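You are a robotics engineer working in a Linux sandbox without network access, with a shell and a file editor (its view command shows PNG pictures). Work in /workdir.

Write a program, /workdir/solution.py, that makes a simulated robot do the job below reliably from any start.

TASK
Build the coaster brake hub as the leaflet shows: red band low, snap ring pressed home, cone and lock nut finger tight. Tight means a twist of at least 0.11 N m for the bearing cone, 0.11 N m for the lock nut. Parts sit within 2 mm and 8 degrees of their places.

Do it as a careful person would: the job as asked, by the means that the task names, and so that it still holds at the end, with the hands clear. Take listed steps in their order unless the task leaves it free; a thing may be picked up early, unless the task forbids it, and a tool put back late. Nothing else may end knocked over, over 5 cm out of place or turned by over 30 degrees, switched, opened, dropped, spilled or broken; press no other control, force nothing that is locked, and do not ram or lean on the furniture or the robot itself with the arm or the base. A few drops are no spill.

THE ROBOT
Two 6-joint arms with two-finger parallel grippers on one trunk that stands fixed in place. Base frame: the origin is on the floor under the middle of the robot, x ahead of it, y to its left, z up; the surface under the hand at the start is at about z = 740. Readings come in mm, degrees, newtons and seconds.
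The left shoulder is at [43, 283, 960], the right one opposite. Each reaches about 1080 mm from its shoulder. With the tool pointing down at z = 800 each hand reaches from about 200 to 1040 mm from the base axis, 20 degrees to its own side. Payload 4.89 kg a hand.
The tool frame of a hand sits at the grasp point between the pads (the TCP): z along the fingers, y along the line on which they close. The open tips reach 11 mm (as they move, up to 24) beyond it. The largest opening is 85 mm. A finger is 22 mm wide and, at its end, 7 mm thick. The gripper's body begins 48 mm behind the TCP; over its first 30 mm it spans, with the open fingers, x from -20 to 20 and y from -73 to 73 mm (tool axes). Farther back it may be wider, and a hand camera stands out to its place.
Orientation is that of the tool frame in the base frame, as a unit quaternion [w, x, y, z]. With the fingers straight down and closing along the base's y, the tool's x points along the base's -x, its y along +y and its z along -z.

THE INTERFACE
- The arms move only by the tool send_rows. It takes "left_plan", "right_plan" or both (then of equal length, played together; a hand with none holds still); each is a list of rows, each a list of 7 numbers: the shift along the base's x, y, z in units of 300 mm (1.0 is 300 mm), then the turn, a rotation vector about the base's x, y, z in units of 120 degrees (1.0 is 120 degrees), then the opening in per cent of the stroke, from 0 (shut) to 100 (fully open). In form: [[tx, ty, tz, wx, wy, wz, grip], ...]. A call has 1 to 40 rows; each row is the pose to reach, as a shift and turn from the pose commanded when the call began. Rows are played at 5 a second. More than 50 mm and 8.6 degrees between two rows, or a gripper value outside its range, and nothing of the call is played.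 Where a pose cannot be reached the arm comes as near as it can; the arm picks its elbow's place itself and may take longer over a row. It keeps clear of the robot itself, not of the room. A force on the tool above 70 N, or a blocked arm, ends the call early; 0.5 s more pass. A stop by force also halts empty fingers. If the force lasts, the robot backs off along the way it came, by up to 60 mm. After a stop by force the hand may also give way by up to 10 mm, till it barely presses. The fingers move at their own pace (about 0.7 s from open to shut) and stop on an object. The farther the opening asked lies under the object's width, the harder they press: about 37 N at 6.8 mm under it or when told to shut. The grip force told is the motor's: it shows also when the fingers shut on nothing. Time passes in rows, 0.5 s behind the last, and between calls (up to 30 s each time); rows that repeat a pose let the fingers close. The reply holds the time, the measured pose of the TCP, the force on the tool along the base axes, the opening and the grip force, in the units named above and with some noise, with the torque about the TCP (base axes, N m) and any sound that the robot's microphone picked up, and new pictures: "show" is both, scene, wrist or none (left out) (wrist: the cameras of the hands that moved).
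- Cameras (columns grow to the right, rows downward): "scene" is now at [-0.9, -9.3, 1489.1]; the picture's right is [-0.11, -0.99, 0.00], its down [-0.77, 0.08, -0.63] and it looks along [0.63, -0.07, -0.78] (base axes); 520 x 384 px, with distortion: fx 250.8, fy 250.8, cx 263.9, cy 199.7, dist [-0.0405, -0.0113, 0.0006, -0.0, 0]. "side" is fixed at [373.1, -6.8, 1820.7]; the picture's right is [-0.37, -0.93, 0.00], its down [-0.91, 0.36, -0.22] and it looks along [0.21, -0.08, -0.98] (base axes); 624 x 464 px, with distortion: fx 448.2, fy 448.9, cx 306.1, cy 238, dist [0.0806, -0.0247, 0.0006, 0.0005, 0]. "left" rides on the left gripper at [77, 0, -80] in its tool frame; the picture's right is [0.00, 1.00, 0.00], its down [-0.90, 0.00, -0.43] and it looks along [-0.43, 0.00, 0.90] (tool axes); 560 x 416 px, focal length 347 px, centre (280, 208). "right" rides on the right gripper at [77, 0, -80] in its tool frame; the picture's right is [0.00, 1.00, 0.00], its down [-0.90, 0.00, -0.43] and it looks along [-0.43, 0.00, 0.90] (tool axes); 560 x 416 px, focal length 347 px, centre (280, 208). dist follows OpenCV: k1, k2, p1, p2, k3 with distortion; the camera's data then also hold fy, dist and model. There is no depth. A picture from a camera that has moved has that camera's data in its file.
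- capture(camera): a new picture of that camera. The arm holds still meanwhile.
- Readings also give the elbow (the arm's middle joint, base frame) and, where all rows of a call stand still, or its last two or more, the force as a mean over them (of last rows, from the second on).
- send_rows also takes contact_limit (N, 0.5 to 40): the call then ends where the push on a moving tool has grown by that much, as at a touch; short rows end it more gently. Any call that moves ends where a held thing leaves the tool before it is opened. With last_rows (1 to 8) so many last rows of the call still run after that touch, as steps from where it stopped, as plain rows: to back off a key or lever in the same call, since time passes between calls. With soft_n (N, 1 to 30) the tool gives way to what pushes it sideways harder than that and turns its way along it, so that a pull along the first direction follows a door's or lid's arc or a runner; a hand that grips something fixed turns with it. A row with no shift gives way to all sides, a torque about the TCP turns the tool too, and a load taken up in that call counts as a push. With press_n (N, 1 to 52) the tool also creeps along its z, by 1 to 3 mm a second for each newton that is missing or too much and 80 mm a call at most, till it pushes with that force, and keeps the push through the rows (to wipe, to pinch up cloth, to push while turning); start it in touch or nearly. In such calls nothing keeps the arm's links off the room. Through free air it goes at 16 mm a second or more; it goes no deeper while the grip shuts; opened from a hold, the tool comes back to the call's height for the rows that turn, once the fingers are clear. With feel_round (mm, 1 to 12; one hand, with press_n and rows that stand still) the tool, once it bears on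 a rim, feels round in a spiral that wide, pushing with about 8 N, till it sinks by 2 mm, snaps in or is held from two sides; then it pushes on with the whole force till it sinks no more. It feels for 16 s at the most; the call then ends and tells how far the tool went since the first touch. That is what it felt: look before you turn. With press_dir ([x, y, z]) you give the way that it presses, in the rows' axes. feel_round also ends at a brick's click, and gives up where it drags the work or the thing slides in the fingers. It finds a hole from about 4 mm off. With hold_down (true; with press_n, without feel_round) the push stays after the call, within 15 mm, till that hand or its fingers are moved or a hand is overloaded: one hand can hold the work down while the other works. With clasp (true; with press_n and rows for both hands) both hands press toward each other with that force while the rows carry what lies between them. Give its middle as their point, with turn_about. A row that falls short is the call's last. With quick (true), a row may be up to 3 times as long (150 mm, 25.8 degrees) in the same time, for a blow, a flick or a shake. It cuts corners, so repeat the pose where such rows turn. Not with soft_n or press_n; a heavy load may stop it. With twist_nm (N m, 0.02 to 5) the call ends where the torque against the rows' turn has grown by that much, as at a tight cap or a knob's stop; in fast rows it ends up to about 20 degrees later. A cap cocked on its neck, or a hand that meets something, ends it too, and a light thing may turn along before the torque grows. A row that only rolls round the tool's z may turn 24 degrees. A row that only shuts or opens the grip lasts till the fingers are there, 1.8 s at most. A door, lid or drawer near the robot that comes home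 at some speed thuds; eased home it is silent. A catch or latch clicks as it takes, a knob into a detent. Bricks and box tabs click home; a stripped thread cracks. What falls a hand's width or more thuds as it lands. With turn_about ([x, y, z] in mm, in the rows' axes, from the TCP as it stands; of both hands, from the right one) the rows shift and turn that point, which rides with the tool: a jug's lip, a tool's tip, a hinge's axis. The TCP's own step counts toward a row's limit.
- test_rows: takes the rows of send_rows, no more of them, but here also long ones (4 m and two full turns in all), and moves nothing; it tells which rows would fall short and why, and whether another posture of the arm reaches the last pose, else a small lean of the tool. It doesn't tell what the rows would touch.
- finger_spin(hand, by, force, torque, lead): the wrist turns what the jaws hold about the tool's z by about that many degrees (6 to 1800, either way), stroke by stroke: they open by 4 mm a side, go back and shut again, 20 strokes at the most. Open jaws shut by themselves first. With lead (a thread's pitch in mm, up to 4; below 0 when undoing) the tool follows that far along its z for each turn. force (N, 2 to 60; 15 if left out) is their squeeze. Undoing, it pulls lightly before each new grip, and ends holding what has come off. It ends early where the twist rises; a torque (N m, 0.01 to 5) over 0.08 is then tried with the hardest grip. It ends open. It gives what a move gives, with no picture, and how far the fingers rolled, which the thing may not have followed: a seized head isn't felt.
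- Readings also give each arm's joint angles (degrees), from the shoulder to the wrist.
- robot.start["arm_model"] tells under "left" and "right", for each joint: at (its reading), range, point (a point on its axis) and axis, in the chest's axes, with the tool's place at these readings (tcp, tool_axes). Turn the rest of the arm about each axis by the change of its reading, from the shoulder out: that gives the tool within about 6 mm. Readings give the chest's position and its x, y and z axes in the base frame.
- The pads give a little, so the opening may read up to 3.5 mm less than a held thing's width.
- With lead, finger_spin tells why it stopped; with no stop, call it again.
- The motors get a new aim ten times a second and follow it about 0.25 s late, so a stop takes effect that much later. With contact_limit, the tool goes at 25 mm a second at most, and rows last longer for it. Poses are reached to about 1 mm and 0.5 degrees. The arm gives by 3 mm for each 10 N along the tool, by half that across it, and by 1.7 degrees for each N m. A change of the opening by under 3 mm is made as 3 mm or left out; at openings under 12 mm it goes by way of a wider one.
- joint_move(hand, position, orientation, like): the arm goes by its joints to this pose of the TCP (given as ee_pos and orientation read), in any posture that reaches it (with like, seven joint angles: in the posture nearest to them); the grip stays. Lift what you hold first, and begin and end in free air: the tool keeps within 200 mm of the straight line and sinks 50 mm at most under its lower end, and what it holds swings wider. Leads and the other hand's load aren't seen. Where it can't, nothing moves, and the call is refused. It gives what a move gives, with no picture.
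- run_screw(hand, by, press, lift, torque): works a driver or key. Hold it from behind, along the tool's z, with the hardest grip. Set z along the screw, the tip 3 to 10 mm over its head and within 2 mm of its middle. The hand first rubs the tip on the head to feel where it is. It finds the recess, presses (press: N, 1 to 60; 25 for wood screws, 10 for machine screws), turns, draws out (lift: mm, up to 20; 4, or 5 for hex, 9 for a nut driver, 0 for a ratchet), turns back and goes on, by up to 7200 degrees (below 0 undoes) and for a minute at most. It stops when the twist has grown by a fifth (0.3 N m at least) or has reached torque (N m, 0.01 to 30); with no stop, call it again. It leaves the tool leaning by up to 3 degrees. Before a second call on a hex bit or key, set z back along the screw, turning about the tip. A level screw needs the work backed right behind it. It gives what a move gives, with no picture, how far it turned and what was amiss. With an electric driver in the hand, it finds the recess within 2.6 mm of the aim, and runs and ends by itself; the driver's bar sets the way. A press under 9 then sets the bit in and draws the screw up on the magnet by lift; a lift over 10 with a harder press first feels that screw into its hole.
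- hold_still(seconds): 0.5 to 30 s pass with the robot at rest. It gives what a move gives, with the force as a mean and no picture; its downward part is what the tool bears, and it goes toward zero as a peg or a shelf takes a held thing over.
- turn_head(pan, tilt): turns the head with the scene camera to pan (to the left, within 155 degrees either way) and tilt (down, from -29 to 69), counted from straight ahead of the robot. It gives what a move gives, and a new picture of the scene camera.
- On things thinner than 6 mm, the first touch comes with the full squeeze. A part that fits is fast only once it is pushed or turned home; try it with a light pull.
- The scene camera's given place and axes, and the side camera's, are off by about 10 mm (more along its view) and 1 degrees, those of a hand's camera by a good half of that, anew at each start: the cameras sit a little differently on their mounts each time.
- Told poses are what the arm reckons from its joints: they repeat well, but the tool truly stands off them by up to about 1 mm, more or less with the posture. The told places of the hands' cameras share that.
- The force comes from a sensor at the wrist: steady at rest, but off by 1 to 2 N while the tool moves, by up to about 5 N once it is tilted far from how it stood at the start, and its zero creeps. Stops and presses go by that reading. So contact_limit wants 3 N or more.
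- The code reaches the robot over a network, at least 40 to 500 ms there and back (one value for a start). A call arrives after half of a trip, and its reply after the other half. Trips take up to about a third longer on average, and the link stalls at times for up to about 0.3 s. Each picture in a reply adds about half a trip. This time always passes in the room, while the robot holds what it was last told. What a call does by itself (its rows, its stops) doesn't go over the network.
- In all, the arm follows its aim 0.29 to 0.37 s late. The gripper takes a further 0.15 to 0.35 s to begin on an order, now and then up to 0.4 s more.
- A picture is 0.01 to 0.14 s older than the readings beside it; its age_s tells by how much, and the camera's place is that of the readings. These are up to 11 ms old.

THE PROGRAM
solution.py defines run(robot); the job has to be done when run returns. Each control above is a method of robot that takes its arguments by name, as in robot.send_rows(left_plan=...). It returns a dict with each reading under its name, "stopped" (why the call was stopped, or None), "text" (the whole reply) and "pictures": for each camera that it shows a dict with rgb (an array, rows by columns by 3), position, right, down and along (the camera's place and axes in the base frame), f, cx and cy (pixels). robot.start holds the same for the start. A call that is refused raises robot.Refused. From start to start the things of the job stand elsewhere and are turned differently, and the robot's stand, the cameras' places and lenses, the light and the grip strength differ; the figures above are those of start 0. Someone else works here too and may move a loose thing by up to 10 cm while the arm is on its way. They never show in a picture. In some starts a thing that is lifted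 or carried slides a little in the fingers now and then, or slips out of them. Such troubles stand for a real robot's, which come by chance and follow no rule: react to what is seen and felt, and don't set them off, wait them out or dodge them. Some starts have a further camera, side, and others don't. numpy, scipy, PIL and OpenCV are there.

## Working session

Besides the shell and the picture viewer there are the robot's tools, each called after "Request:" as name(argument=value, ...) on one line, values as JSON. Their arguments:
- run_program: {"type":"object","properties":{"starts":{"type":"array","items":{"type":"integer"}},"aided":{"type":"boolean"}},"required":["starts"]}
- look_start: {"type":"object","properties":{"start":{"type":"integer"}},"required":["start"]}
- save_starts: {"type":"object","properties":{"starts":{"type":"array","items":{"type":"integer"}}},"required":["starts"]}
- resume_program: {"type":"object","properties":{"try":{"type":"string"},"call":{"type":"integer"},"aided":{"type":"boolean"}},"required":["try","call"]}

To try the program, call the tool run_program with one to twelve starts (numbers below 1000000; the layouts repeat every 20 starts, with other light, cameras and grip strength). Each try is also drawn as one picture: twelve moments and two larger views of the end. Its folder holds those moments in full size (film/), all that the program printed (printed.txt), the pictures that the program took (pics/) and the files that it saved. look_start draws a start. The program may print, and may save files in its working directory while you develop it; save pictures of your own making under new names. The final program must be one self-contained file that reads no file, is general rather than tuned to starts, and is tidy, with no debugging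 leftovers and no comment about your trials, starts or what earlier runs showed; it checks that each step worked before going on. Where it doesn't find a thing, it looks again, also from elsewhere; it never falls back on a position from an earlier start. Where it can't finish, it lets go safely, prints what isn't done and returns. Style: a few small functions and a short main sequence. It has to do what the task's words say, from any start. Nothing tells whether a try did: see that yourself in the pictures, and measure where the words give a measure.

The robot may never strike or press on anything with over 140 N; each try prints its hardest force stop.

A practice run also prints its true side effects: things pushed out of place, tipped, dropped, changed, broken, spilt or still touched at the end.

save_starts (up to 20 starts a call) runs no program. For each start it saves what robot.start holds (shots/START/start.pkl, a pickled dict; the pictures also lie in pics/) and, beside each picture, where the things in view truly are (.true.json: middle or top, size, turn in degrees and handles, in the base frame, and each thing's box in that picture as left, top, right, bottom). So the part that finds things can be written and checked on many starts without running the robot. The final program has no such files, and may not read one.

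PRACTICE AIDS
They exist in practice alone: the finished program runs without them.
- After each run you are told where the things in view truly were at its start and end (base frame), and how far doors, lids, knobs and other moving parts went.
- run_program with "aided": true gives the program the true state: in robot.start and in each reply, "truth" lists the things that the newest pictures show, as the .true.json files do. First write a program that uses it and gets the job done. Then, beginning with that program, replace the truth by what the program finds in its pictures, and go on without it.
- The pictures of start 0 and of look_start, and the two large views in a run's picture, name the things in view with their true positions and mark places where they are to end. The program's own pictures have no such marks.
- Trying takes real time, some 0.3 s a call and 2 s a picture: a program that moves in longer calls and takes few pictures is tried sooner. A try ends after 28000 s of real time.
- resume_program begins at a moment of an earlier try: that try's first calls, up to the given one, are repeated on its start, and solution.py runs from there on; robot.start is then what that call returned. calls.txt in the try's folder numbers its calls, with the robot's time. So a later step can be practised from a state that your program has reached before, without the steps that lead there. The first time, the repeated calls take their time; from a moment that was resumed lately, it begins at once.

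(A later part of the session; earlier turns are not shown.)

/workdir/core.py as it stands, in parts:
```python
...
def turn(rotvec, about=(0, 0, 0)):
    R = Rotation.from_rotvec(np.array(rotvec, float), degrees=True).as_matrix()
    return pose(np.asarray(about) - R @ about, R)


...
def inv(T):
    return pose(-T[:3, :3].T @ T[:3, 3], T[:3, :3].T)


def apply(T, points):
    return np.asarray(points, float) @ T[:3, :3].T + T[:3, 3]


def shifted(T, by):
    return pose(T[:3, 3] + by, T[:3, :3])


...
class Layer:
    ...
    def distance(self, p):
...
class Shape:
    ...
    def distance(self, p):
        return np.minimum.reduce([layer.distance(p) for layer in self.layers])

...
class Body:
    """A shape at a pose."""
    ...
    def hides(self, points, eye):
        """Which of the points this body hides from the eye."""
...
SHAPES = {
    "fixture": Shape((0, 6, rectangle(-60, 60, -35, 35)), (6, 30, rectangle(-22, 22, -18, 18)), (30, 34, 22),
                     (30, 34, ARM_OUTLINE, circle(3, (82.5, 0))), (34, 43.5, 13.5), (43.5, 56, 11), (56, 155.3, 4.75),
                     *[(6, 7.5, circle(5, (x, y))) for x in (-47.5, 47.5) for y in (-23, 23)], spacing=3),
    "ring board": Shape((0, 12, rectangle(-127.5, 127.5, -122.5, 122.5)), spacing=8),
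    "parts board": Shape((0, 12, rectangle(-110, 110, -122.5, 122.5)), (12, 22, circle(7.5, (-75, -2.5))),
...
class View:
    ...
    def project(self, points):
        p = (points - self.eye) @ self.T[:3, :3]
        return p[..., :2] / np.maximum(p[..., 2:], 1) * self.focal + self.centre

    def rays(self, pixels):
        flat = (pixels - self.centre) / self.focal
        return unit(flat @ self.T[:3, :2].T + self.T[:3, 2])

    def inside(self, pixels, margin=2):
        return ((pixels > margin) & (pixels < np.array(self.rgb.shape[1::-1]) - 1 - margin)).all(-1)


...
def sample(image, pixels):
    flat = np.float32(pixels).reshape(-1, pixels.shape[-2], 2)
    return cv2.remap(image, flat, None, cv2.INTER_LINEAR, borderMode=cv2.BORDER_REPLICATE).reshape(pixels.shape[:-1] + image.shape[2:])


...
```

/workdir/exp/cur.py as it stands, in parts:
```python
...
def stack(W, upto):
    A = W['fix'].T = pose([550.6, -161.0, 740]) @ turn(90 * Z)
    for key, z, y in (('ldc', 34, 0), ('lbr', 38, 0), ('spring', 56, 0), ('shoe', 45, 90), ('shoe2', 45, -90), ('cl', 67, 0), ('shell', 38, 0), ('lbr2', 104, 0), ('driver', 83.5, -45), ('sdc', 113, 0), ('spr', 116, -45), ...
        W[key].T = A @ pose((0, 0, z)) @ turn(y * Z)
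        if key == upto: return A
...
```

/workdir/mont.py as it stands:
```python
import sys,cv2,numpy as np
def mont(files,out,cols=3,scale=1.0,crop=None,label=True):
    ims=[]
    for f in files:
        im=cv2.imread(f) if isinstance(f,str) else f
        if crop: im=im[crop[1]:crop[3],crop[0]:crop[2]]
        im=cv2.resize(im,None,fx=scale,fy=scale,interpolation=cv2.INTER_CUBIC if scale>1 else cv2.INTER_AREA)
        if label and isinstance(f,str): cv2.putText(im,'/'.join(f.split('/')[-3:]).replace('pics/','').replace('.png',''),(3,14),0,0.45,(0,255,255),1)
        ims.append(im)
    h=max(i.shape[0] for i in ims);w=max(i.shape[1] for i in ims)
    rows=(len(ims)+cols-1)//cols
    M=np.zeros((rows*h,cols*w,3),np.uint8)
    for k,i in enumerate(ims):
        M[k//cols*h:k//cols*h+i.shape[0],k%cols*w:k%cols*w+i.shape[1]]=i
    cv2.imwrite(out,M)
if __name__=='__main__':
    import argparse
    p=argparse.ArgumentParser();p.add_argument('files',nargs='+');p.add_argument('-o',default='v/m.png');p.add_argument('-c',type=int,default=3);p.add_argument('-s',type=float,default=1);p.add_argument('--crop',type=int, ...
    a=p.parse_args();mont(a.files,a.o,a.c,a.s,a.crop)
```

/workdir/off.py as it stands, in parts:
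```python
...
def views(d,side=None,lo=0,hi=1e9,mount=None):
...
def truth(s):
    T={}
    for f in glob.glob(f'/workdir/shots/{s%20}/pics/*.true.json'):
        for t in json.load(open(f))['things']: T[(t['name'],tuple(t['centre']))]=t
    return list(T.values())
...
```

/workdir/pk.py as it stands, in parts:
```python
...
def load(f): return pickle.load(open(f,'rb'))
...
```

Request:
run_program(starts=[32,33,34,35,36,37,38,39], aided=true)

```text
start 32: the program ran to its end; ended at 79 s after 45 calls; force stops 0; side effects: none; picture: runs/022_start32/film.png
truly, at the start (base frame, mm): large dust cover middle [642.0, 144.0, 764.0], turned -85.0 degrees; large ball ring middle [635.0, 234.0, 765.0], turned -85.0 degrees; clutch spring middle [523.0, -84.0, 747.0], turned 65.0 degrees; brake shoe middle [589.0, -148.0, 753.0], turned 157.0 degrees; brake shoe middle [503.0, -173.0, 753.0], turned -149.0 degrees; clutch cone middle [501.0, -127.0, 752.0], turned 164.0 degrees; hub shell middle [706.0, -238.0, 787.0], turned 78.0 degrees; large ball ring middle [804.0, 243.0, 765.0], turned -85.0 degrees; driver middle [717.0, -10.0, 760.0], turned 157.0 degrees; small dust cover middle [717.0, 326.0, 763.0], turned -85.0 degrees; hub sprocket middle [737.0, 152.0, 765.0], turned -85.0 degrees; small ball ring middle [724.0, 242.0, 764.0], turned -85.0 degrees; snap ring middle [628.0, 319.0, 764.0], turned -85.0 degrees; bearing cone middle [597.0, -239.0, 757.0], turned -56.0 degrees; lock nut middle [575.0, -340.0, 762.0], turned -90.0 degrees; hub parts board middle [663.0, -275.0, 754.0], turned -90.0 degrees
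truly, at the end (base frame, mm): large dust cover middle [642.0, 144.0, 764.0], turned -85.0 degrees; large ball ring middle [635.0, 234.0, 765.0], turned -85.0 degrees; clutch spring middle [523.0, -84.0, 747.0], turned 65.0 degrees; brake shoe middle [589.0, -148.0, 753.0], turned 157.0 degrees; brake shoe middle [503.0, -173.0, 753.0], turned -149.0 degrees; clutch cone middle [501.0, -127.0, 752.0], turned 164.0 degrees; hub shell middle [706.0, -238.0, 787.0], turned 78.0 degrees; large ball ring middle [804.0, 243.0, 765.0], turned -85.0 degrees; driver middle [717.0, -10.0, 760.0], turned 157.0 degrees; small dust cover middle [717.0, 326.0, 763.0], turned -85.0 degrees; hub sprocket middle [737.0, 152.0, 765.0], turned -85.0 degrees; small ball ring middle [724.0, 242.0, 764.0], turned -85.0 degrees; snap ring middle [628.0, 319.0, 764.0], turned -85.0 degrees; bearing cone middle [597.0, -239.0, 757.0], turned -56.0 degrees; lock nut middle [575.0, -340.0, 762.0], turned -90.0 degrees
left 0.414755685370387 [-5.79 -2.63 12.13 -0.3  -0.03  0.12]
right 0.2579762230363959 [  2.33   1.72 -16.63  -0.22   0.47  -0.16]

start 33: the program ran to its end; ended at 77 s after 45 calls; force stops 0; side effects: none; picture: runs/022_start33/film.png
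truly, at the start (base frame, mm): large dust cover middle [570.0, 109.0, 764.0], turned -80.0 degrees; large ball ring middle [555.0, 198.0, 765.0], turned -80.0 degrees; clutch spring middle [432.0, 95.0, 747.0], turned 43.0 degrees; brake shoe middle [536.0, -104.0, 759.0], turned -10.0 degrees; brake shoe middle [478.0, -361.0, 747.0], turned -78.0 degrees; clutch cone middle [748.0, -127.0, 752.0], turned -164.0 degrees; hub shell middle [636.0, -347.0, 787.0], turned -38.0 degrees; large ball ring middle [723.0, 221.0, 765.0], turned -80.0 degrees; driver middle [440.0, -233.0, 760.0], turned -60.0 degrees; small dust cover middle [629.0, 297.0, 763.0], turned -80.0 degrees; hub sprocket middle [663.0, 125.0, 765.0], turned -80.0 degrees; small ball ring middle [643.0, 213.0, 764.0], turned -80.0 degrees; snap ring middle [540.0, 281.0, 764.0], turned -80.0 degrees; bearing cone middle [779.0, -328.0, 745.0], turned 172.0 degrees; lock nut middle [540.0, -387.0, 762.0], turned -88.0 degrees; ring board middle [636.0, 209.0, 753.0], turned -80.0 degrees
truly, at the end (base frame, mm): large dust cover middle [570.0, 109.0, 764.0], turned -80.0 degrees; large ball ring middle [555.0, 198.0, 765.0], turned -80.0 degrees; clutch spring middle [432.0, 95.0, 747.0], turned 43.0 degrees; brake shoe middle [536.0, -104.0, 759.0], turned -10.0 degrees; brake shoe middle [478.0, -361.0, 747.0], turned -78.0 degrees; clutch cone middle [748.0, -127.0, 752.0], turned -164.0 degrees; hub shell middle [636.0, -347.0, 787.0], turned -38.0 degrees; large ball ring middle [723.0, 221.0, 765.0], turned -80.0 degrees; driver middle [440.0, -233.0, 760.0], turned -60.0 degrees; small dust cover middle [629.0, 297.0, 763.0], turned -80.0 degrees; hub sprocket middle [663.0, 125.0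, 765.0], turned -80.0 degrees; small ball ring middle [643.0, 213.0, 764.0], turned -80.0 degrees; snap ring middle [540.0, 281.0, 764.0], turned -80.0 degrees; bearing cone middle [779.0, -328.0, 745.0], turned 172.0 degrees; lock nut middle [540.0, -387.0, 762.0], turned -88.0 degrees
left 0.44386176619761064 [ 5.25  2.1   1.31 -0.09 -0.03 -0.59]
right 0.6465083492138607 [-4.74 -0.1   7.52  0.19 -0.26 -0.52]

start 34: the program ran to its end; ended at 77 s after 45 calls; force stops 0; side effects: none; picture: runs/022_start34/film.png
truly, at the start (base frame, mm): large dust cover middle [538.0, 215.0, 764.0], turned -117.0 degrees; large ball ring middle [579.0, 295.0, 765.0], turned -117.0 degrees; clutch spring middle [815.0, -3.0, 747.0], turned 79.0 degrees; brake shoe middle [589.0, -135.0, 753.0], turned -24.0 degrees; brake shoe middle [578.0, -263.0, 765.0], turned -102.0 degrees; clutch cone middle [886.0, -168.0, 752.0], turned 102.0 degrees; hub shell middle [733.0, -439.0, 787.0], turned -114.0 degrees; large ball ring middle [728.0, 213.0, 765.0], turned -117.0 degrees; driver middle [816.0, -103.0, 760.0], turned 118.0 degrees; small dust cover middle [698.0, 329.0, 763.0], turned -117.0 degrees; hub sprocket middle [622.0, 171.0, 765.0], turned -117.0 degrees; small ball ring middle [659.0, 254.0, 764.0], turned -117.0 degrees; snap ring middle [618.0, 370.0, 764.0], turned -117.0 degrees; bearing cone middle [779.0, -239.0, 757.0], turned -92.0 degrees; lock nut middle [571.0, -382.0, 762.0], turned -97.0 degrees; ring board middle [651.0, 255.0, 753.0], turned -117.0 degrees
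truly, at the end (base frame, mm): large dust cover middle [538.0, 215.0, 764.0], turned -117.0 degrees; large ball ring middle [579.0, 295.0, 765.0], turned -117.0 degrees; clutch spring middle [815.0, -3.0, 747.0], turned 79.0 degrees; brake shoe middle [589.0, -135.0, 753.0], turned -24.0 degrees; brake shoe middle [578.0, -263.0, 765.0], turned -102.0 degrees; clutch cone middle [886.0, -168.0, 752.0], turned 102.0 degrees; hub shell middle [733.0, -439.0, 787.0], turned -114.0 degrees; large ball ring middle [728.0, 213.0, 765.0], turned -117.0 degrees; driver middle [816.0, -103.0, 760.0], turned 118.0 degrees; small dust cover middle [698.0, 329.0, 763.0], turned -117.0 degrees; hub sprocket middle [622.0, 171.0, 765.0], turned -117.0 degrees; small ball ring middle [659.0, 254.0, 764.0], turned -117.0 degrees; snap ring middle [618.0, 370.0, 764.0], turned -117.0 degrees; bearing cone middle [779.0, -239.0, 757.0], turned -92.0 degrees; lock nut middle [571.0, -382.0, 762.0], turned -97.0 degrees
left 0.45420787841213744 [-4.37 -6.1   9.55  0.17 -0.01  0.43]
right 0.19405898865216906 [ 1.98  2.07 -6.53  0.36  0.03 -0.38]

start 35: the program ran to its end; ended at 77 s after 45 calls; force stops 0; side effects: none; picture: runs/022_start35/film.png
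truly, at the start (base frame, mm): large dust cover middle [586.0, 120.0, 764.0], turned -80.0 degrees; large ball ring middle [569.0, 208.0, 765.0], turned -80.0 degrees; clutch spring middle [656.0, -382.0, 747.0], turned 35.0 degrees; brake shoe middle [939.0, 57.0, 753.0], turned 55.0 degrees; brake shoe middle [659.0, -173.0, 765.0], turned -137.0 degrees; clutch cone middle [605.0, -249.0, 752.0], turned 122.0 degrees; hub shell middle [731.0, -372.0, 775.0], turned -160.0 degrees; large ball ring middle [738.0, 234.0, 765.0], turned -80.0 degrees; driver middle [906.0, -88.0, 760.0], turned -15.0 degrees; small dust cover middle [643.0, 308.0, 763.0], turned -80.0 degrees; hub sprocket middle [679.0, 137.0, 765.0], turned -80.0 degrees; small ball ring middle [658.0, 225.0, 764.0], turned -80.0 degrees; snap ring middle [554.0, 292.0, 764.0], turned -80.0 degrees; bearing cone middle [879.0, 46.0, 745.0], turned -129.0 degrees; lock nut middle [675.0, -290.0, 762.0], turned -90.0 degrees; ring board middle [651.0, 221.0, 753.0], turned -80.0 degrees
truly, at the end (base frame, mm): large dust cover middle [586.0, 120.0, 764.0], turned -80.0 degrees; large ball ring middle [569.0, 208.0, 765.0], turned -80.0 degrees; clutch spring middle [656.0, -382.0, 747.0], turned 35.0 degrees; brake shoe middle [939.0, 57.0, 753.0], turned 55.0 degrees; brake shoe middle [659.0, -173.0, 765.0], turned -137.0 degrees; clutch cone middle [605.0, -249.0, 752.0], turned 122.0 degrees; hub shell middle [731.0, -372.0, 775.0], turned -160.0 degrees; large ball ring middle [738.0, 234.0, 765.0], turned -80.0 degrees; driver middle [906.0, -88.0, 760.0], turned -15.0 degrees; small dust cover middle [643.0, 308.0, 763.0], turned -80.0 degrees; hub sprocket middle [679.0, 137.0,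 765.0], turned -80.0 degrees; small ball ring middle [658.0, 225.0, 764.0], turned -80.0 degrees; snap ring middle [554.0, 292.0, 764.0], turned -80.0 degrees; bearing cone middle [879.0, 46.0, 745.0], turned -129.0 degrees; lock nut middle [675.0, -290.0, 762.0], turned -90.0 degrees
left 0.35829229234346344 [-0.15 -0.02 -1.07  0.28 -0.5  -0.57]
right 0.2772924298651272 [-1.49 -0.22  7.33 -0.83  0.26  0.01]

start 36: the program ran to its end; ended at 79 s after 45 calls; force stops 0; side effects: none; picture: runs/022_start36/film.png
truly, at the start (base frame, mm): large dust cover middle [449.0, 279.0, 764.0], turned -104.0 degrees; large ball ring middle [471.0, 366.0, 765.0], turned -104.0 degrees; clutch spring middle [830.0, -275.0, 747.0], turned 9.0 degrees; brake shoe middle [518.0, 95.0, 753.0], turned -61.0 degrees; brake shoe middle [825.0, -133.0, 747.0], turned -77.0 degrees; clutch cone middle [610.0, 0.0, 758.0], turned -152.0 degrees; hub shell middle [786.0, 25.0, 775.0], turned 61.0 degrees; large ball ring middle [634.0, 320.0, 765.0], turned -104.0 degrees; driver middle [633.0, -259.0, 772.0], turned -147.0 degrees; small dust cover middle [579.0, 427.0, 763.0], turned -104.0 degrees; hub sprocket middle [541.0, 256.0, 765.0], turned -104.0 degrees; small ball ring middle [558.0, 344.0, 764.0], turned -104.0 degrees; snap ring middle [492.0, 449.0, 764.0], turned -104.0 degrees; bearing cone middle [491.0, -173.0, 745.0], turned 180.0 degrees; lock nut middle [574.0, -243.0, 762.0], turned -96.0 degrees; ring board middle [550.0, 344.0, 753.0], turned -104.0 degrees
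truly, at the end (base frame, mm): large dust cover middle [449.0, 279.0, 764.0], turned -104.0 degrees; large ball ring middle [471.0, 366.0, 765.0], turned -104.0 degrees; clutch spring middle [830.0, -275.0, 747.0], turned 9.0 degrees; brake shoe middle [518.0, 95.0, 753.0], turned -61.0 degrees; brake shoe middle [825.0, -133.0, 747.0], turned -77.0 degrees; clutch cone middle [610.0, 0.0, 758.0], turned -152.0 degrees; hub shell middle [786.0, 25.0, 775.0], turned 61.0 degrees; large ball ring middle [634.0, 320.0, 765.0], turned -104.0 degrees; driver middle [633.0, -259.0, 772.0], turned -147.0 degrees; small dust cover middle [579.0, 427.0, 763.0], turned -104.0 degrees; hub sprocket middle [541.0, 256.0, 765.0], turned -104.0 degrees; small ball ring middle [558.0, 344.0, 764.0], turned -104.0 degrees; snap ring middle [492.0, 449.0, 764.0], turned -104.0 degrees; bearing cone middle [491.0, -173.0, 745.0], turned 180.0 degrees; lock nut middle [574.0, -243.0, 762.0], turned -96.0 degrees; ring board middle [550.0, 344.0, 753.0], turned -104.0 degrees
left 0.2852575381626704 [ 1.23 -1.37 13.02 -0.02  0.15 -0.24]
right 0.2026924316384882 [-0.05  1.53  7.62 -0.21 -0.21 -0.16]

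start 37: the program ran to its end; ended at 76 s after 45 calls; force stops 0; side effects: none; picture: runs/022_start37/film.png
truly, at the start (base frame, mm): large dust cover middle [625.0, 125.0, 764.0], turned -103.0 degrees; large ball ring middle [645.0, 212.0, 765.0], turned -103.0 degrees; clutch spring middle [722.0, -192.0, 747.0], turned 102.0 degrees; brake shoe middle [683.0, -8.0, 753.0], turned -93.0 degrees; brake shoe middle [641.0, -465.0, 753.0], turned 95.0 degrees; clutch cone middle [638.0, -99.0, 752.0], turned -86.0 degrees; hub shell middle [910.0, -264.0, 776.0], turned -8.0 degrees; large ball ring middle [810.0, 170.0, 765.0], turned -103.0 degrees; driver middle [737.0, -459.0, 760.0], turned 56.0 degrees; small dust cover middle [752.0, 276.0, 763.0], turned -103.0 degrees; hub sprocket middle [718.0, 104.0, 765.0], turned -103.0 degrees; small ball ring middle [733.0, 193.0, 764.0], turned -103.0 degrees; snap ring middle [664.0, 295.0, 764.0], turned -103.0 degrees; bearing cone middle [556.0, -191.0, 745.0], turned 166.0 degrees; lock nut middle [675.0, -390.0, 762.0], turned -90.0 degrees; ring board middle [725.0, 192.0, 753.0], turned -103.0 degrees
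truly, at the end (base frame, mm): large dust cover middle [625.0, 125.0, 764.0], turned -103.0 degrees; large ball ring middle [645.0, 212.0, 765.0], turned -103.0 degrees; clutch spring middle [722.0, -192.0, 747.0], turned 102.0 degrees; brake shoe middle [683.0, -8.0, 753.0], turned -93.0 degrees; brake shoe middle [641.0, -465.0, 753.0], turned 95.0 degrees; clutch cone middle [638.0, -99.0, 752.0], turned -86.0 degrees; hub shell middle [910.0, -264.0, 776.0], turned -8.0 degrees; large ball ring middle [810.0, 170.0, 765.0], turned -103.0 degrees; driver middle [737.0, -459.0, 760.0], turned 56.0 degrees; small dust cover middle [752.0, 276.0, 763.0], turned -103.0 degrees; hub sprocket middle [718.0, 104.0, 765.0], turned -103.0 degrees; small ball ring middle [733.0, 193.0, 764.0], turned -103.0 degrees; snap ring middle [664.0, 295.0, 764.0], turned -103.0 degrees; bearing cone middle [556.0, -191.0, 745.0], turned 166.0 degrees; lock nut middle [675.0, -390.0, 762.0], turned -90.0 degrees
left 0.2159748374012489 [-4.06  7.33  2.9   0.2  -0.45  0.35]
right 0.38393700864597247 [-1.72  2.03  0.35  0.1  -0.09  0.39]

start 38: the program ran to its end; ended at 86 s after 45 calls; force stops 0; side effects: none; picture: runs/022_start38/film.png
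truly, at the start (base frame, mm): large dust cover middle [498.0, 109.0, 764.0], turned -106.0 degrees; large ball ring middle [523.0, 195.0, 765.0], turned -106.0 degrees; clutch spring middle [840.0, -262.0, 759.0], turned -131.0 degrees; brake shoe middle [809.0, -365.0, 765.0], turned 56.0 degrees; brake shoe middle [668.0, -221.0, 765.0], turned 133.0 degrees; clutch cone middle [774.0, -22.0, 752.0], turned 57.0 degrees; hub shell middle [539.0, -187.0, 775.0], turned -8.0 degrees; large ball ring middle [685.0, 145.0, 765.0], turned -106.0 degrees; driver middle [824.0, -95.0, 760.0], turned 156.0 degrees; small dust cover middle [632.0, 253.0, 763.0], turned -106.0 degrees; hub sprocket middle [590.0, 83.0, 765.0], turned -106.0 degrees; small ball ring middle [609.0, 171.0, 764.0], turned -106.0 degrees; snap ring middle [545.0, 277.0, 764.0], turned -106.0 degrees; bearing cone middle [676.0, -27.0, 751.0], turned 2.0 degrees; lock nut middle [662.0, -316.0, 762.0], turned -95.0 degrees; ring board middle [601.0, 171.0, 753.0], turned -106.0 degrees
truly, at the end (base frame, mm): large dust cover middle [498.0, 109.0, 764.0], turned -106.0 degrees; large ball ring middle [523.0, 195.0, 765.0], turned -106.0 degrees; clutch spring middle [840.0, -262.0, 759.0], turned -131.0 degrees; brake shoe middle [809.0, -365.0, 765.0], turned 56.0 degrees; brake shoe middle [668.0, -221.0, 765.0], turned 133.0 degrees; clutch cone middle [774.0, -22.0, 752.0], turned 57.0 degrees; hub shell middle [539.0, -187.0, 775.0], turned -8.0 degrees; large ball ring middle [685.0, 145.0, 765.0], turned -106.0 degrees; driver middle [824.0, -95.0, 760.0], turned 156.0 degrees; small dust cover middle [632.0, 253.0, 763.0], turned -106.0 degrees; hub sprocket middle [590.0,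 83.0, 765.0], turned -106.0 degrees; small ball ring middle [609.0, 171.0, 764.0], turned -106.0 degrees; snap ring middle [545.0, 277.0, 764.0], turned -106.0 degrees; bearing cone middle [676.0, -27.0, 751.0], turned 2.0 degrees; lock nut middle [662.0, -316.0, 762.0], turned -95.0 degrees
left 0.1962274813554399 [-0.78 -0.6  12.32 -0.38 -0.11  0.18]
right 0.48407670481849757 [ 0.58 -9.09 -0.61  0.12 -0.97  0.26]

start 39: the program ran to its end; ended at 84 s after 45 calls; force stops 0; side effects: none; picture: runs/022_start39/film.png
truly, at the start (base frame, mm): large dust cover middle [511.0, 100.0, 764.0], turned -87.0 degrees; large ball ring middle [507.0, 190.0, 765.0], turned -87.0 degrees; clutch spring middle [801.0, -9.0, 747.0], turned 136.0 degrees; brake shoe middle [540.0, -415.0, 765.0], turned -88.0 degrees; brake shoe middle [549.0, -163.0, 747.0], turned 179.0 degrees; clutch cone middle [698.0, -56.0, 752.0], turned 148.0 degrees; hub shell middle [339.0, -322.0, 769.0], turned -78.0 degrees; large ball ring middle [677.0, 193.0, 765.0], turned -87.0 degrees; driver middle [829.0, -85.0, 760.0], turned -21.0 degrees; small dust cover middle [593.0, 279.0, 763.0], turned -87.0 degrees; hub sprocket middle [606.0, 104.0, 765.0], turned -87.0 degrees; small ball ring middle [597.0, 194.0, 764.0], turned -87.0 degrees; snap ring middle [503.0, 274.0, 764.0], turned -87.0 degrees; bearing cone middle [727.0, -183.0, 745.0], turned 100.0 degrees; lock nut middle [500.0, -445.0, 762.0], turned -75.0 degrees; ring board middle [590.0, 191.0, 753.0], turned -87.0 degrees
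truly, at the end (base frame, mm): large dust cover middle [511.0, 100.0, 764.0], turned -87.0 degrees; large ball ring middle [507.0, 190.0, 765.0], turned -87.0 degrees; clutch spring middle [801.0, -9.0, 747.0], turned 136.0 degrees; brake shoe middle [540.0, -415.0, 765.0], turned -88.0 degrees; brake shoe middle [549.0, -163.0, 747.0], turned 179.0 degrees; clutch cone middle [698.0, -56.0, 752.0], turned 148.0 degrees; hub shell middle [339.0, -322.0, 769.0], turned -78.0 degrees; large ball ring middle [677.0, 193.0, 765.0], turned -87.0 degrees; driver middle [829.0, -85.0, 760.0], turned -21.0 degrees; small dust cover middle [593.0, 279.0, 763.0], turned -87.0 degrees; hub sprocket middle [606.0, 104.0, 765.0], turned -87.0 degrees; small ball ring middle [597.0, 194.0, 764.0], turned -87.0 degrees; snap ring middle [503.0, 274.0, 764.0], turned -87.0 degrees; bearing cone middle [727.0, -183.0, 745.0], turned 100.0 degrees; lock nut middle [500.0, -445.0, 762.0], turned -75.0 degrees; hub parts board middle [568.0, -359.0, 754.0], turned -75.0 degrees
left 0.456606465125433 [ 3.84  0.65 -1.86 -0.08  0.25 -0.51]
right 0.31936488682628217 [-3.5  -3.87 -3.91  0.72  0.16  0.01]
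```

```bash
cd /workdir && cat >> off.py <<'E'
def rundir(s): return f'/workdir/runs/008_start{s}' if s<20 else f'/workdir/runs/021_start{s}' if s<32 else f'/workdir/runs/022_start{s}'
def truth_run(s):
    T={}
    for f in sorted(glob.glob(rundir(s)+'/pk/*.pkl')):
        for t in pickle.load(open(f,'rb'))['truth'] or []: T[(t['name'],tuple(t['centre']))]=t
    return list(T.values()) or truth(s)
E
cat > t5.py <<'E'
from off import *
import sys
ims=[]
for s in map(int,sys.argv[1:]):
    V=views(rundir(s))
    xs,ys=np.meshgrid(np.arange(1020,280,-2.),np.arange(600,-600,-2.),indexing='ij'); P=np.stack([xs,ys,np.full(xs.shape,750)],-1)
    st=[]
    for v in V:
        u=v.project(P); ok=v.inside(u)&(np.linalg.norm(P-v.eye,axis=-1)<560)&~((u[...,1]>255)&(abs(u[...,0]-280)>95))
        c=sample(np.float32(v.rgb),u); c[~ok]=np.nan; st.append(c)
    import warnings; warnings.simplefilter('ignore')
    m=np.nan_to_num(np.nanmedian(st,0)).astype(np.uint8)[...,::-1].copy(); cv2.putText(m,str(s),(3,14),0,0.5,(0,255,255),1); ims.append(m)
mont(ims,'v/m.png',3,1.0)
E
python3 t5.py 20 21 22 23 24 26 29 33 39
```

```text
(no output)
```

View /workdir/v/m.png

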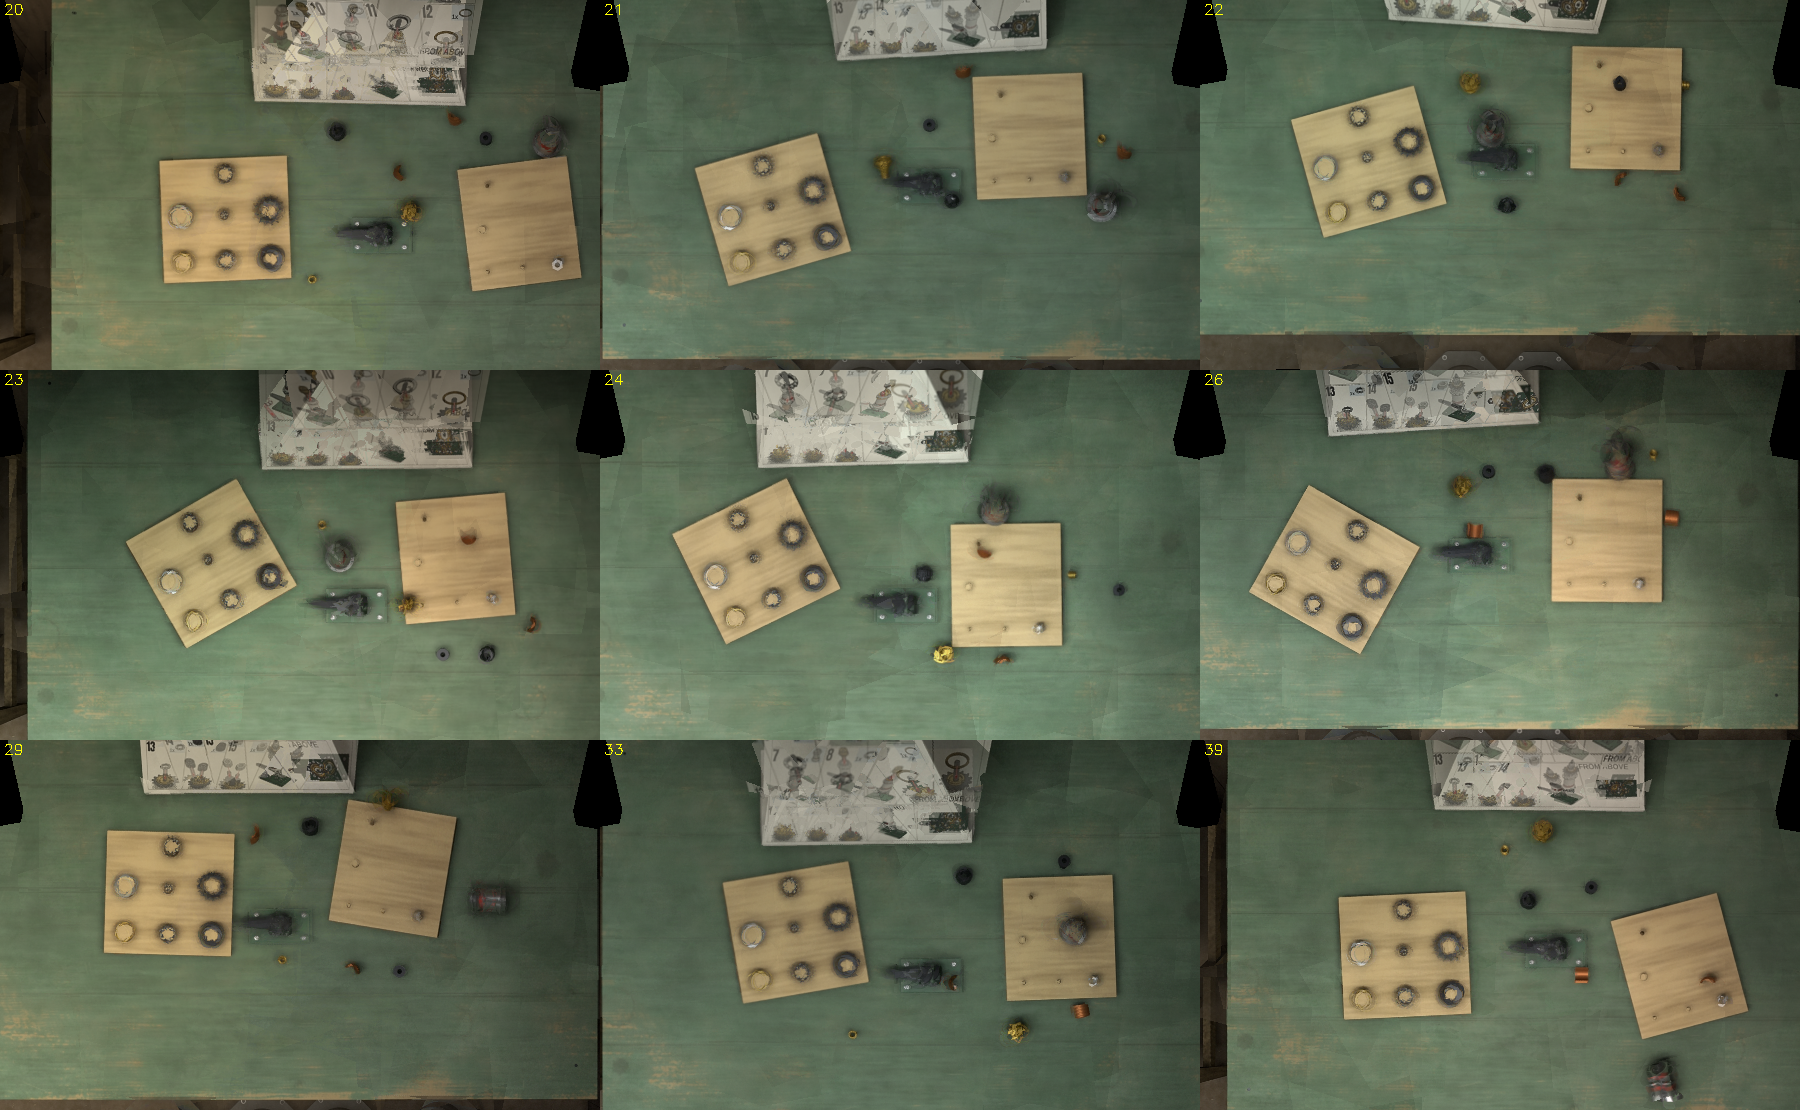

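```bash
cd /workdir && cat >> off.py <<'E'
NAMES={'hub parts board':'parts board'}
def truth_bodies(s):
    out=[]
    for t in truth_run(s):
        k=NAMES.get(t['name'],t['name'])
        if k not in SHAPES: continue
        T=turn((t['yaw']+90*(k=='brake shoe'))*Z); b=Body(k,T); b.T=shifted(T,t['centre']-b.middle); b.T[2,3]=t['foot_top_z'][0]; b.tilt=t['tilt']; b.t=t; out.append(b)
    return out
def silh(b,v):
    c=v.project(b.middle); r=int(b.shape.radius*v.focal/np.linalg.norm(b.middle-v.eye)*1.5)+2
    u=np.stack(np.meshgrid(np.arange(-r,r+1),np.arange(-r,r+1)),-1).reshape(-1,2)+np.int32(c)
    u=u[v.inside(u)]
    m=np.zeros(v.rgb.shape[:2],np.uint8)
    if len(u):
        P=v.eye+v.rays(u)*(np.linalg.norm(b.middle-v.eye)+b.shape.radius*1.3); h=b.hides(P,v.eye)
        for f in v.fingers: h&=~f.hides(P,v.eye)
        m[u[h,1],u[h,0]]=1
    return m
E
cat > t6.py <<'E'
from off import *
D={}
for s in list(range(20,40)):
    V=views(rundir(s)); B=truth_bodies(s)
    for side in ('left','right'):
        VV=[v for v in V if v.arm.side==side]
        L=np.log(np.concatenate([v.smooth[:240:4,::4].reshape(-1,3) for v in VV])+4)
        g=(L[:,1]-L[:,0]>0.1)&(L[:,1]-L[:,2]>0.05); ref=np.median(L[g],0)
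        print(s,side,np.exp(ref)-4,g.mean().round(2),[int(np.median(v.rgb[:240,:,1])) for v in VV])
        for v in VV:
            I=np.log(v.smooth+4)-ref
            allm=np.zeros(I.shape[:2],np.uint8)
            for b in B:
                if 'board' in b.kind or np.linalg.norm(b.middle-v.eye)>520 or not v.inside(v.project(b.middle)): continue
                m=silh(b,v); allm|=m
                if b.tilt: continue
                m=cv2.erode(m,np.ones((2,2)))
                D.setdefault(b.kind,[]).append(I[m>0])
            u=np.stack(np.meshgrid(np.arange(5,555,6),np.arange(5,240,6)),-1).reshape(-1,2); u=u[cv2.dilate(allm,np.ones((5,5)))[u[:,1],u[:,0]]==0]
            r=v.rays(u); P=v.eye+r*((752-v.eye[2])/r[:,2])[:,None]; P0=v.eye+r*((740-v.eye[2])/r[:,2])[:,None]
            bd=[b for b in B if 'board' in b.kind]
            d=np.min([b.distance(P-[0,0,8]) for b in bd],0); d2=np.min([b.shape.layers[0].distance(apply(inv(b.T),P)*[1,1,0]+[0,0,6]) for b in bd],0)
            D.setdefault('wood',[]).append(I[u[:,1],u[:,0]][d2<-4])
            if len(bd)==2: D.setdefault('table',[]).append(I[u[:,1],u[:,0]][(d2>8)&(P0[:,0]>320)&(P0[:,0]<800)&(abs(P0[:,1])<550)])
pickle.dump({k:np.concatenate(v) for k,v in D.items()},open('/tmp/cols.pkl','wb'))
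E
time python3 t6.py | head -14; cat > t7.py <<'E'
from off import *
D=pickle.load(open('/tmp/cols.pkl','rb')); ims=[]
for k,I in D.items():
    u,v,l=I[:,0]-I[:,1],I[:,2]-I[:,1],I[:,1]
    print('%-18s'%k,len(I),np.percentile(u,[5,50,95]),np.percentile(v,[5,50,95]),np.percentile(l,[5,50,95]))
    row=[]
    for a,ra in ((v,(-1.2,0.8)),(l,(-2,1.2))):
        H=np.histogram2d(a,u,100,[ra,(-0.4,1.4)])[0][::-1]; H=cv2.applyColorMap(np.uint8(255*(H/H.max())**0.35),cv2.COLORMAP_TURBO); H=cv2.resize(H,(200,200),interpolation=0)
        for g in np.arange(0,1.4,0.5): H[:,int((g+0.4)/1.8*200)]//=2
        for g in np.arange(-1,0.8,0.5): H[199-int((g-ra[0])/(ra[1]-ra[0])*200)]//=2
        row.append(H)
    im=np.concatenate(row,1); cv2.putText(im,k,(3,14),0,0.5,(255,255,255),1); ims.append(im)
mont(ims,'v/m.png',4)
E
python3 t7.py
```

```text
20 left [ 94.26 106.19  76.79] 0.4 [121, 129, 111, 122, 107, 116, 92, 103, 107, 97]
20 right [82.51 94.69 75.36] 0.69 [98, 119, 102, 99, 99, 106, 81, 86, 92, 94]
21 left [ 85.24 102.23  82.32] 0.61 [121, 101, 104, 101, 104, 112, 100, 110, 90, 107]
21 right [78.95 95.72 78.75] 0.68 [88, 98, 101, 110, 102, 99, 81, 83, 103, 102]
22 left [ 90.97 112.32  89.76] 0.61 [110, 101, 109, 122, 109, 133, 118, 115, 117, 113]
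22 right [85.4  99.06 78.24] 0.62 [72, 88, 109, 107, 100, 91, 85, 92, 106, 109]
23 left [ 97.22 118.2   90.95] 0.64 [134, 140, 142, 148, 100, 116, 109, 92, 88, 116]
23 right [100.86 114.24  88.98] 0.54 [119, 140, 137, 136, 125, 115, 96, 82, 109, 117]
24 left [103.11 121.85  97.21] 0.63 [137, 132, 126, 129, 121, 124, 119, 121, 107, 123]
24 right [ 98.5  119.36  96.3 ] 0.69 [125, 148, 137, 137, 115, 119, 103, 106, 111, 147]
25 left [ 89.95 104.35  83.33] 0.6 [155, 129, 109, 107, 84, 117, 104, 81, 68, 90]
25 right [78.85 90.3  70.95] 0.61 [109, 162, 116, 127, 91, 96, 74, 76, 62, 90]
26 left [101.02 121.51 100.03] 0.65 [141, 139, 123, 118, 122, 154, 132, 112, 119, 116]
26 right [102.81 118.04  93.25] 0.58 [102, 125, 147, 145, 138, 113, 91, 86, 120, 122]
large ball ring    130006 [0.14 0.18 0.28] [-0.06  0.16  0.22] [-1.15 -0.34  0.35]
small dust cover   76223 [0.15 0.17 0.22] [0.08 0.18 0.22] [-0.16  0.39  0.82]
small ball ring    25183 [0.16 0.21 0.28] [-0.05  0.11  0.2 ] [-0.93 -0.28  0.24]
snap ring          30554 [0.22 0.32 0.37] [-0.56 -0.37 -0.11] [-0.27  0.2   0.64]
wood               251827 [0.28 0.29 0.31] [-0.12 -0.1  -0.07] [0.03 0.34 0.53]
table              710112 [-0.03  0.    0.08] [-0.02  0.    0.03] [-0.33  0.03  0.25]
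large dust cover   165585 [0.12 0.15 0.26] [-0.    0.23  0.26] [-0.98 -0.45  0.  ]
clutch spring      12835 [0.21 0.32 0.39] [-0.84 -0.48 -0.22] [-0.77 -0.11  0.4 ]
hub sprocket       164928 [0.12 0.16 0.26] [0.   0.22 0.26] [-1.07 -0.56 -0.12]
brake shoe         70210 [0.36 0.59 0.74] [-0.65 -0.36 -0.15] [-1.25 -0.57  0.32]
clutch cone        76035 [-0.06  0.1   0.15] [-0.02  0.21  0.26] [-2.23 -0.98 -0.06]
driver             112743 [0.22 0.35 0.44] [-1.06 -0.58 -0.3 ] [-1.02 -0.15  0.71]
leaflet            1363698 [-0.02  0.17  0.19] [-0.02  0.12  0.15] [-0.51  0.17  0.67]
hub shell          261882 [0.04 0.15 0.32] [-0.07  0.14  0.2 ] [-1.25 -0.38  0.75]
lock nut           24059 [0.14 0.18 0.27] [-0.03  0.15  0.21] [-0.39  0.14  0.95]
bearing cone       43136 [-0.01  0.12  0.25] [-0.02  0.22  0.26] [-1.73 -0.76  0.03]
real	0m36.090s
user	0m45.526s
sys	0m2.012s
```

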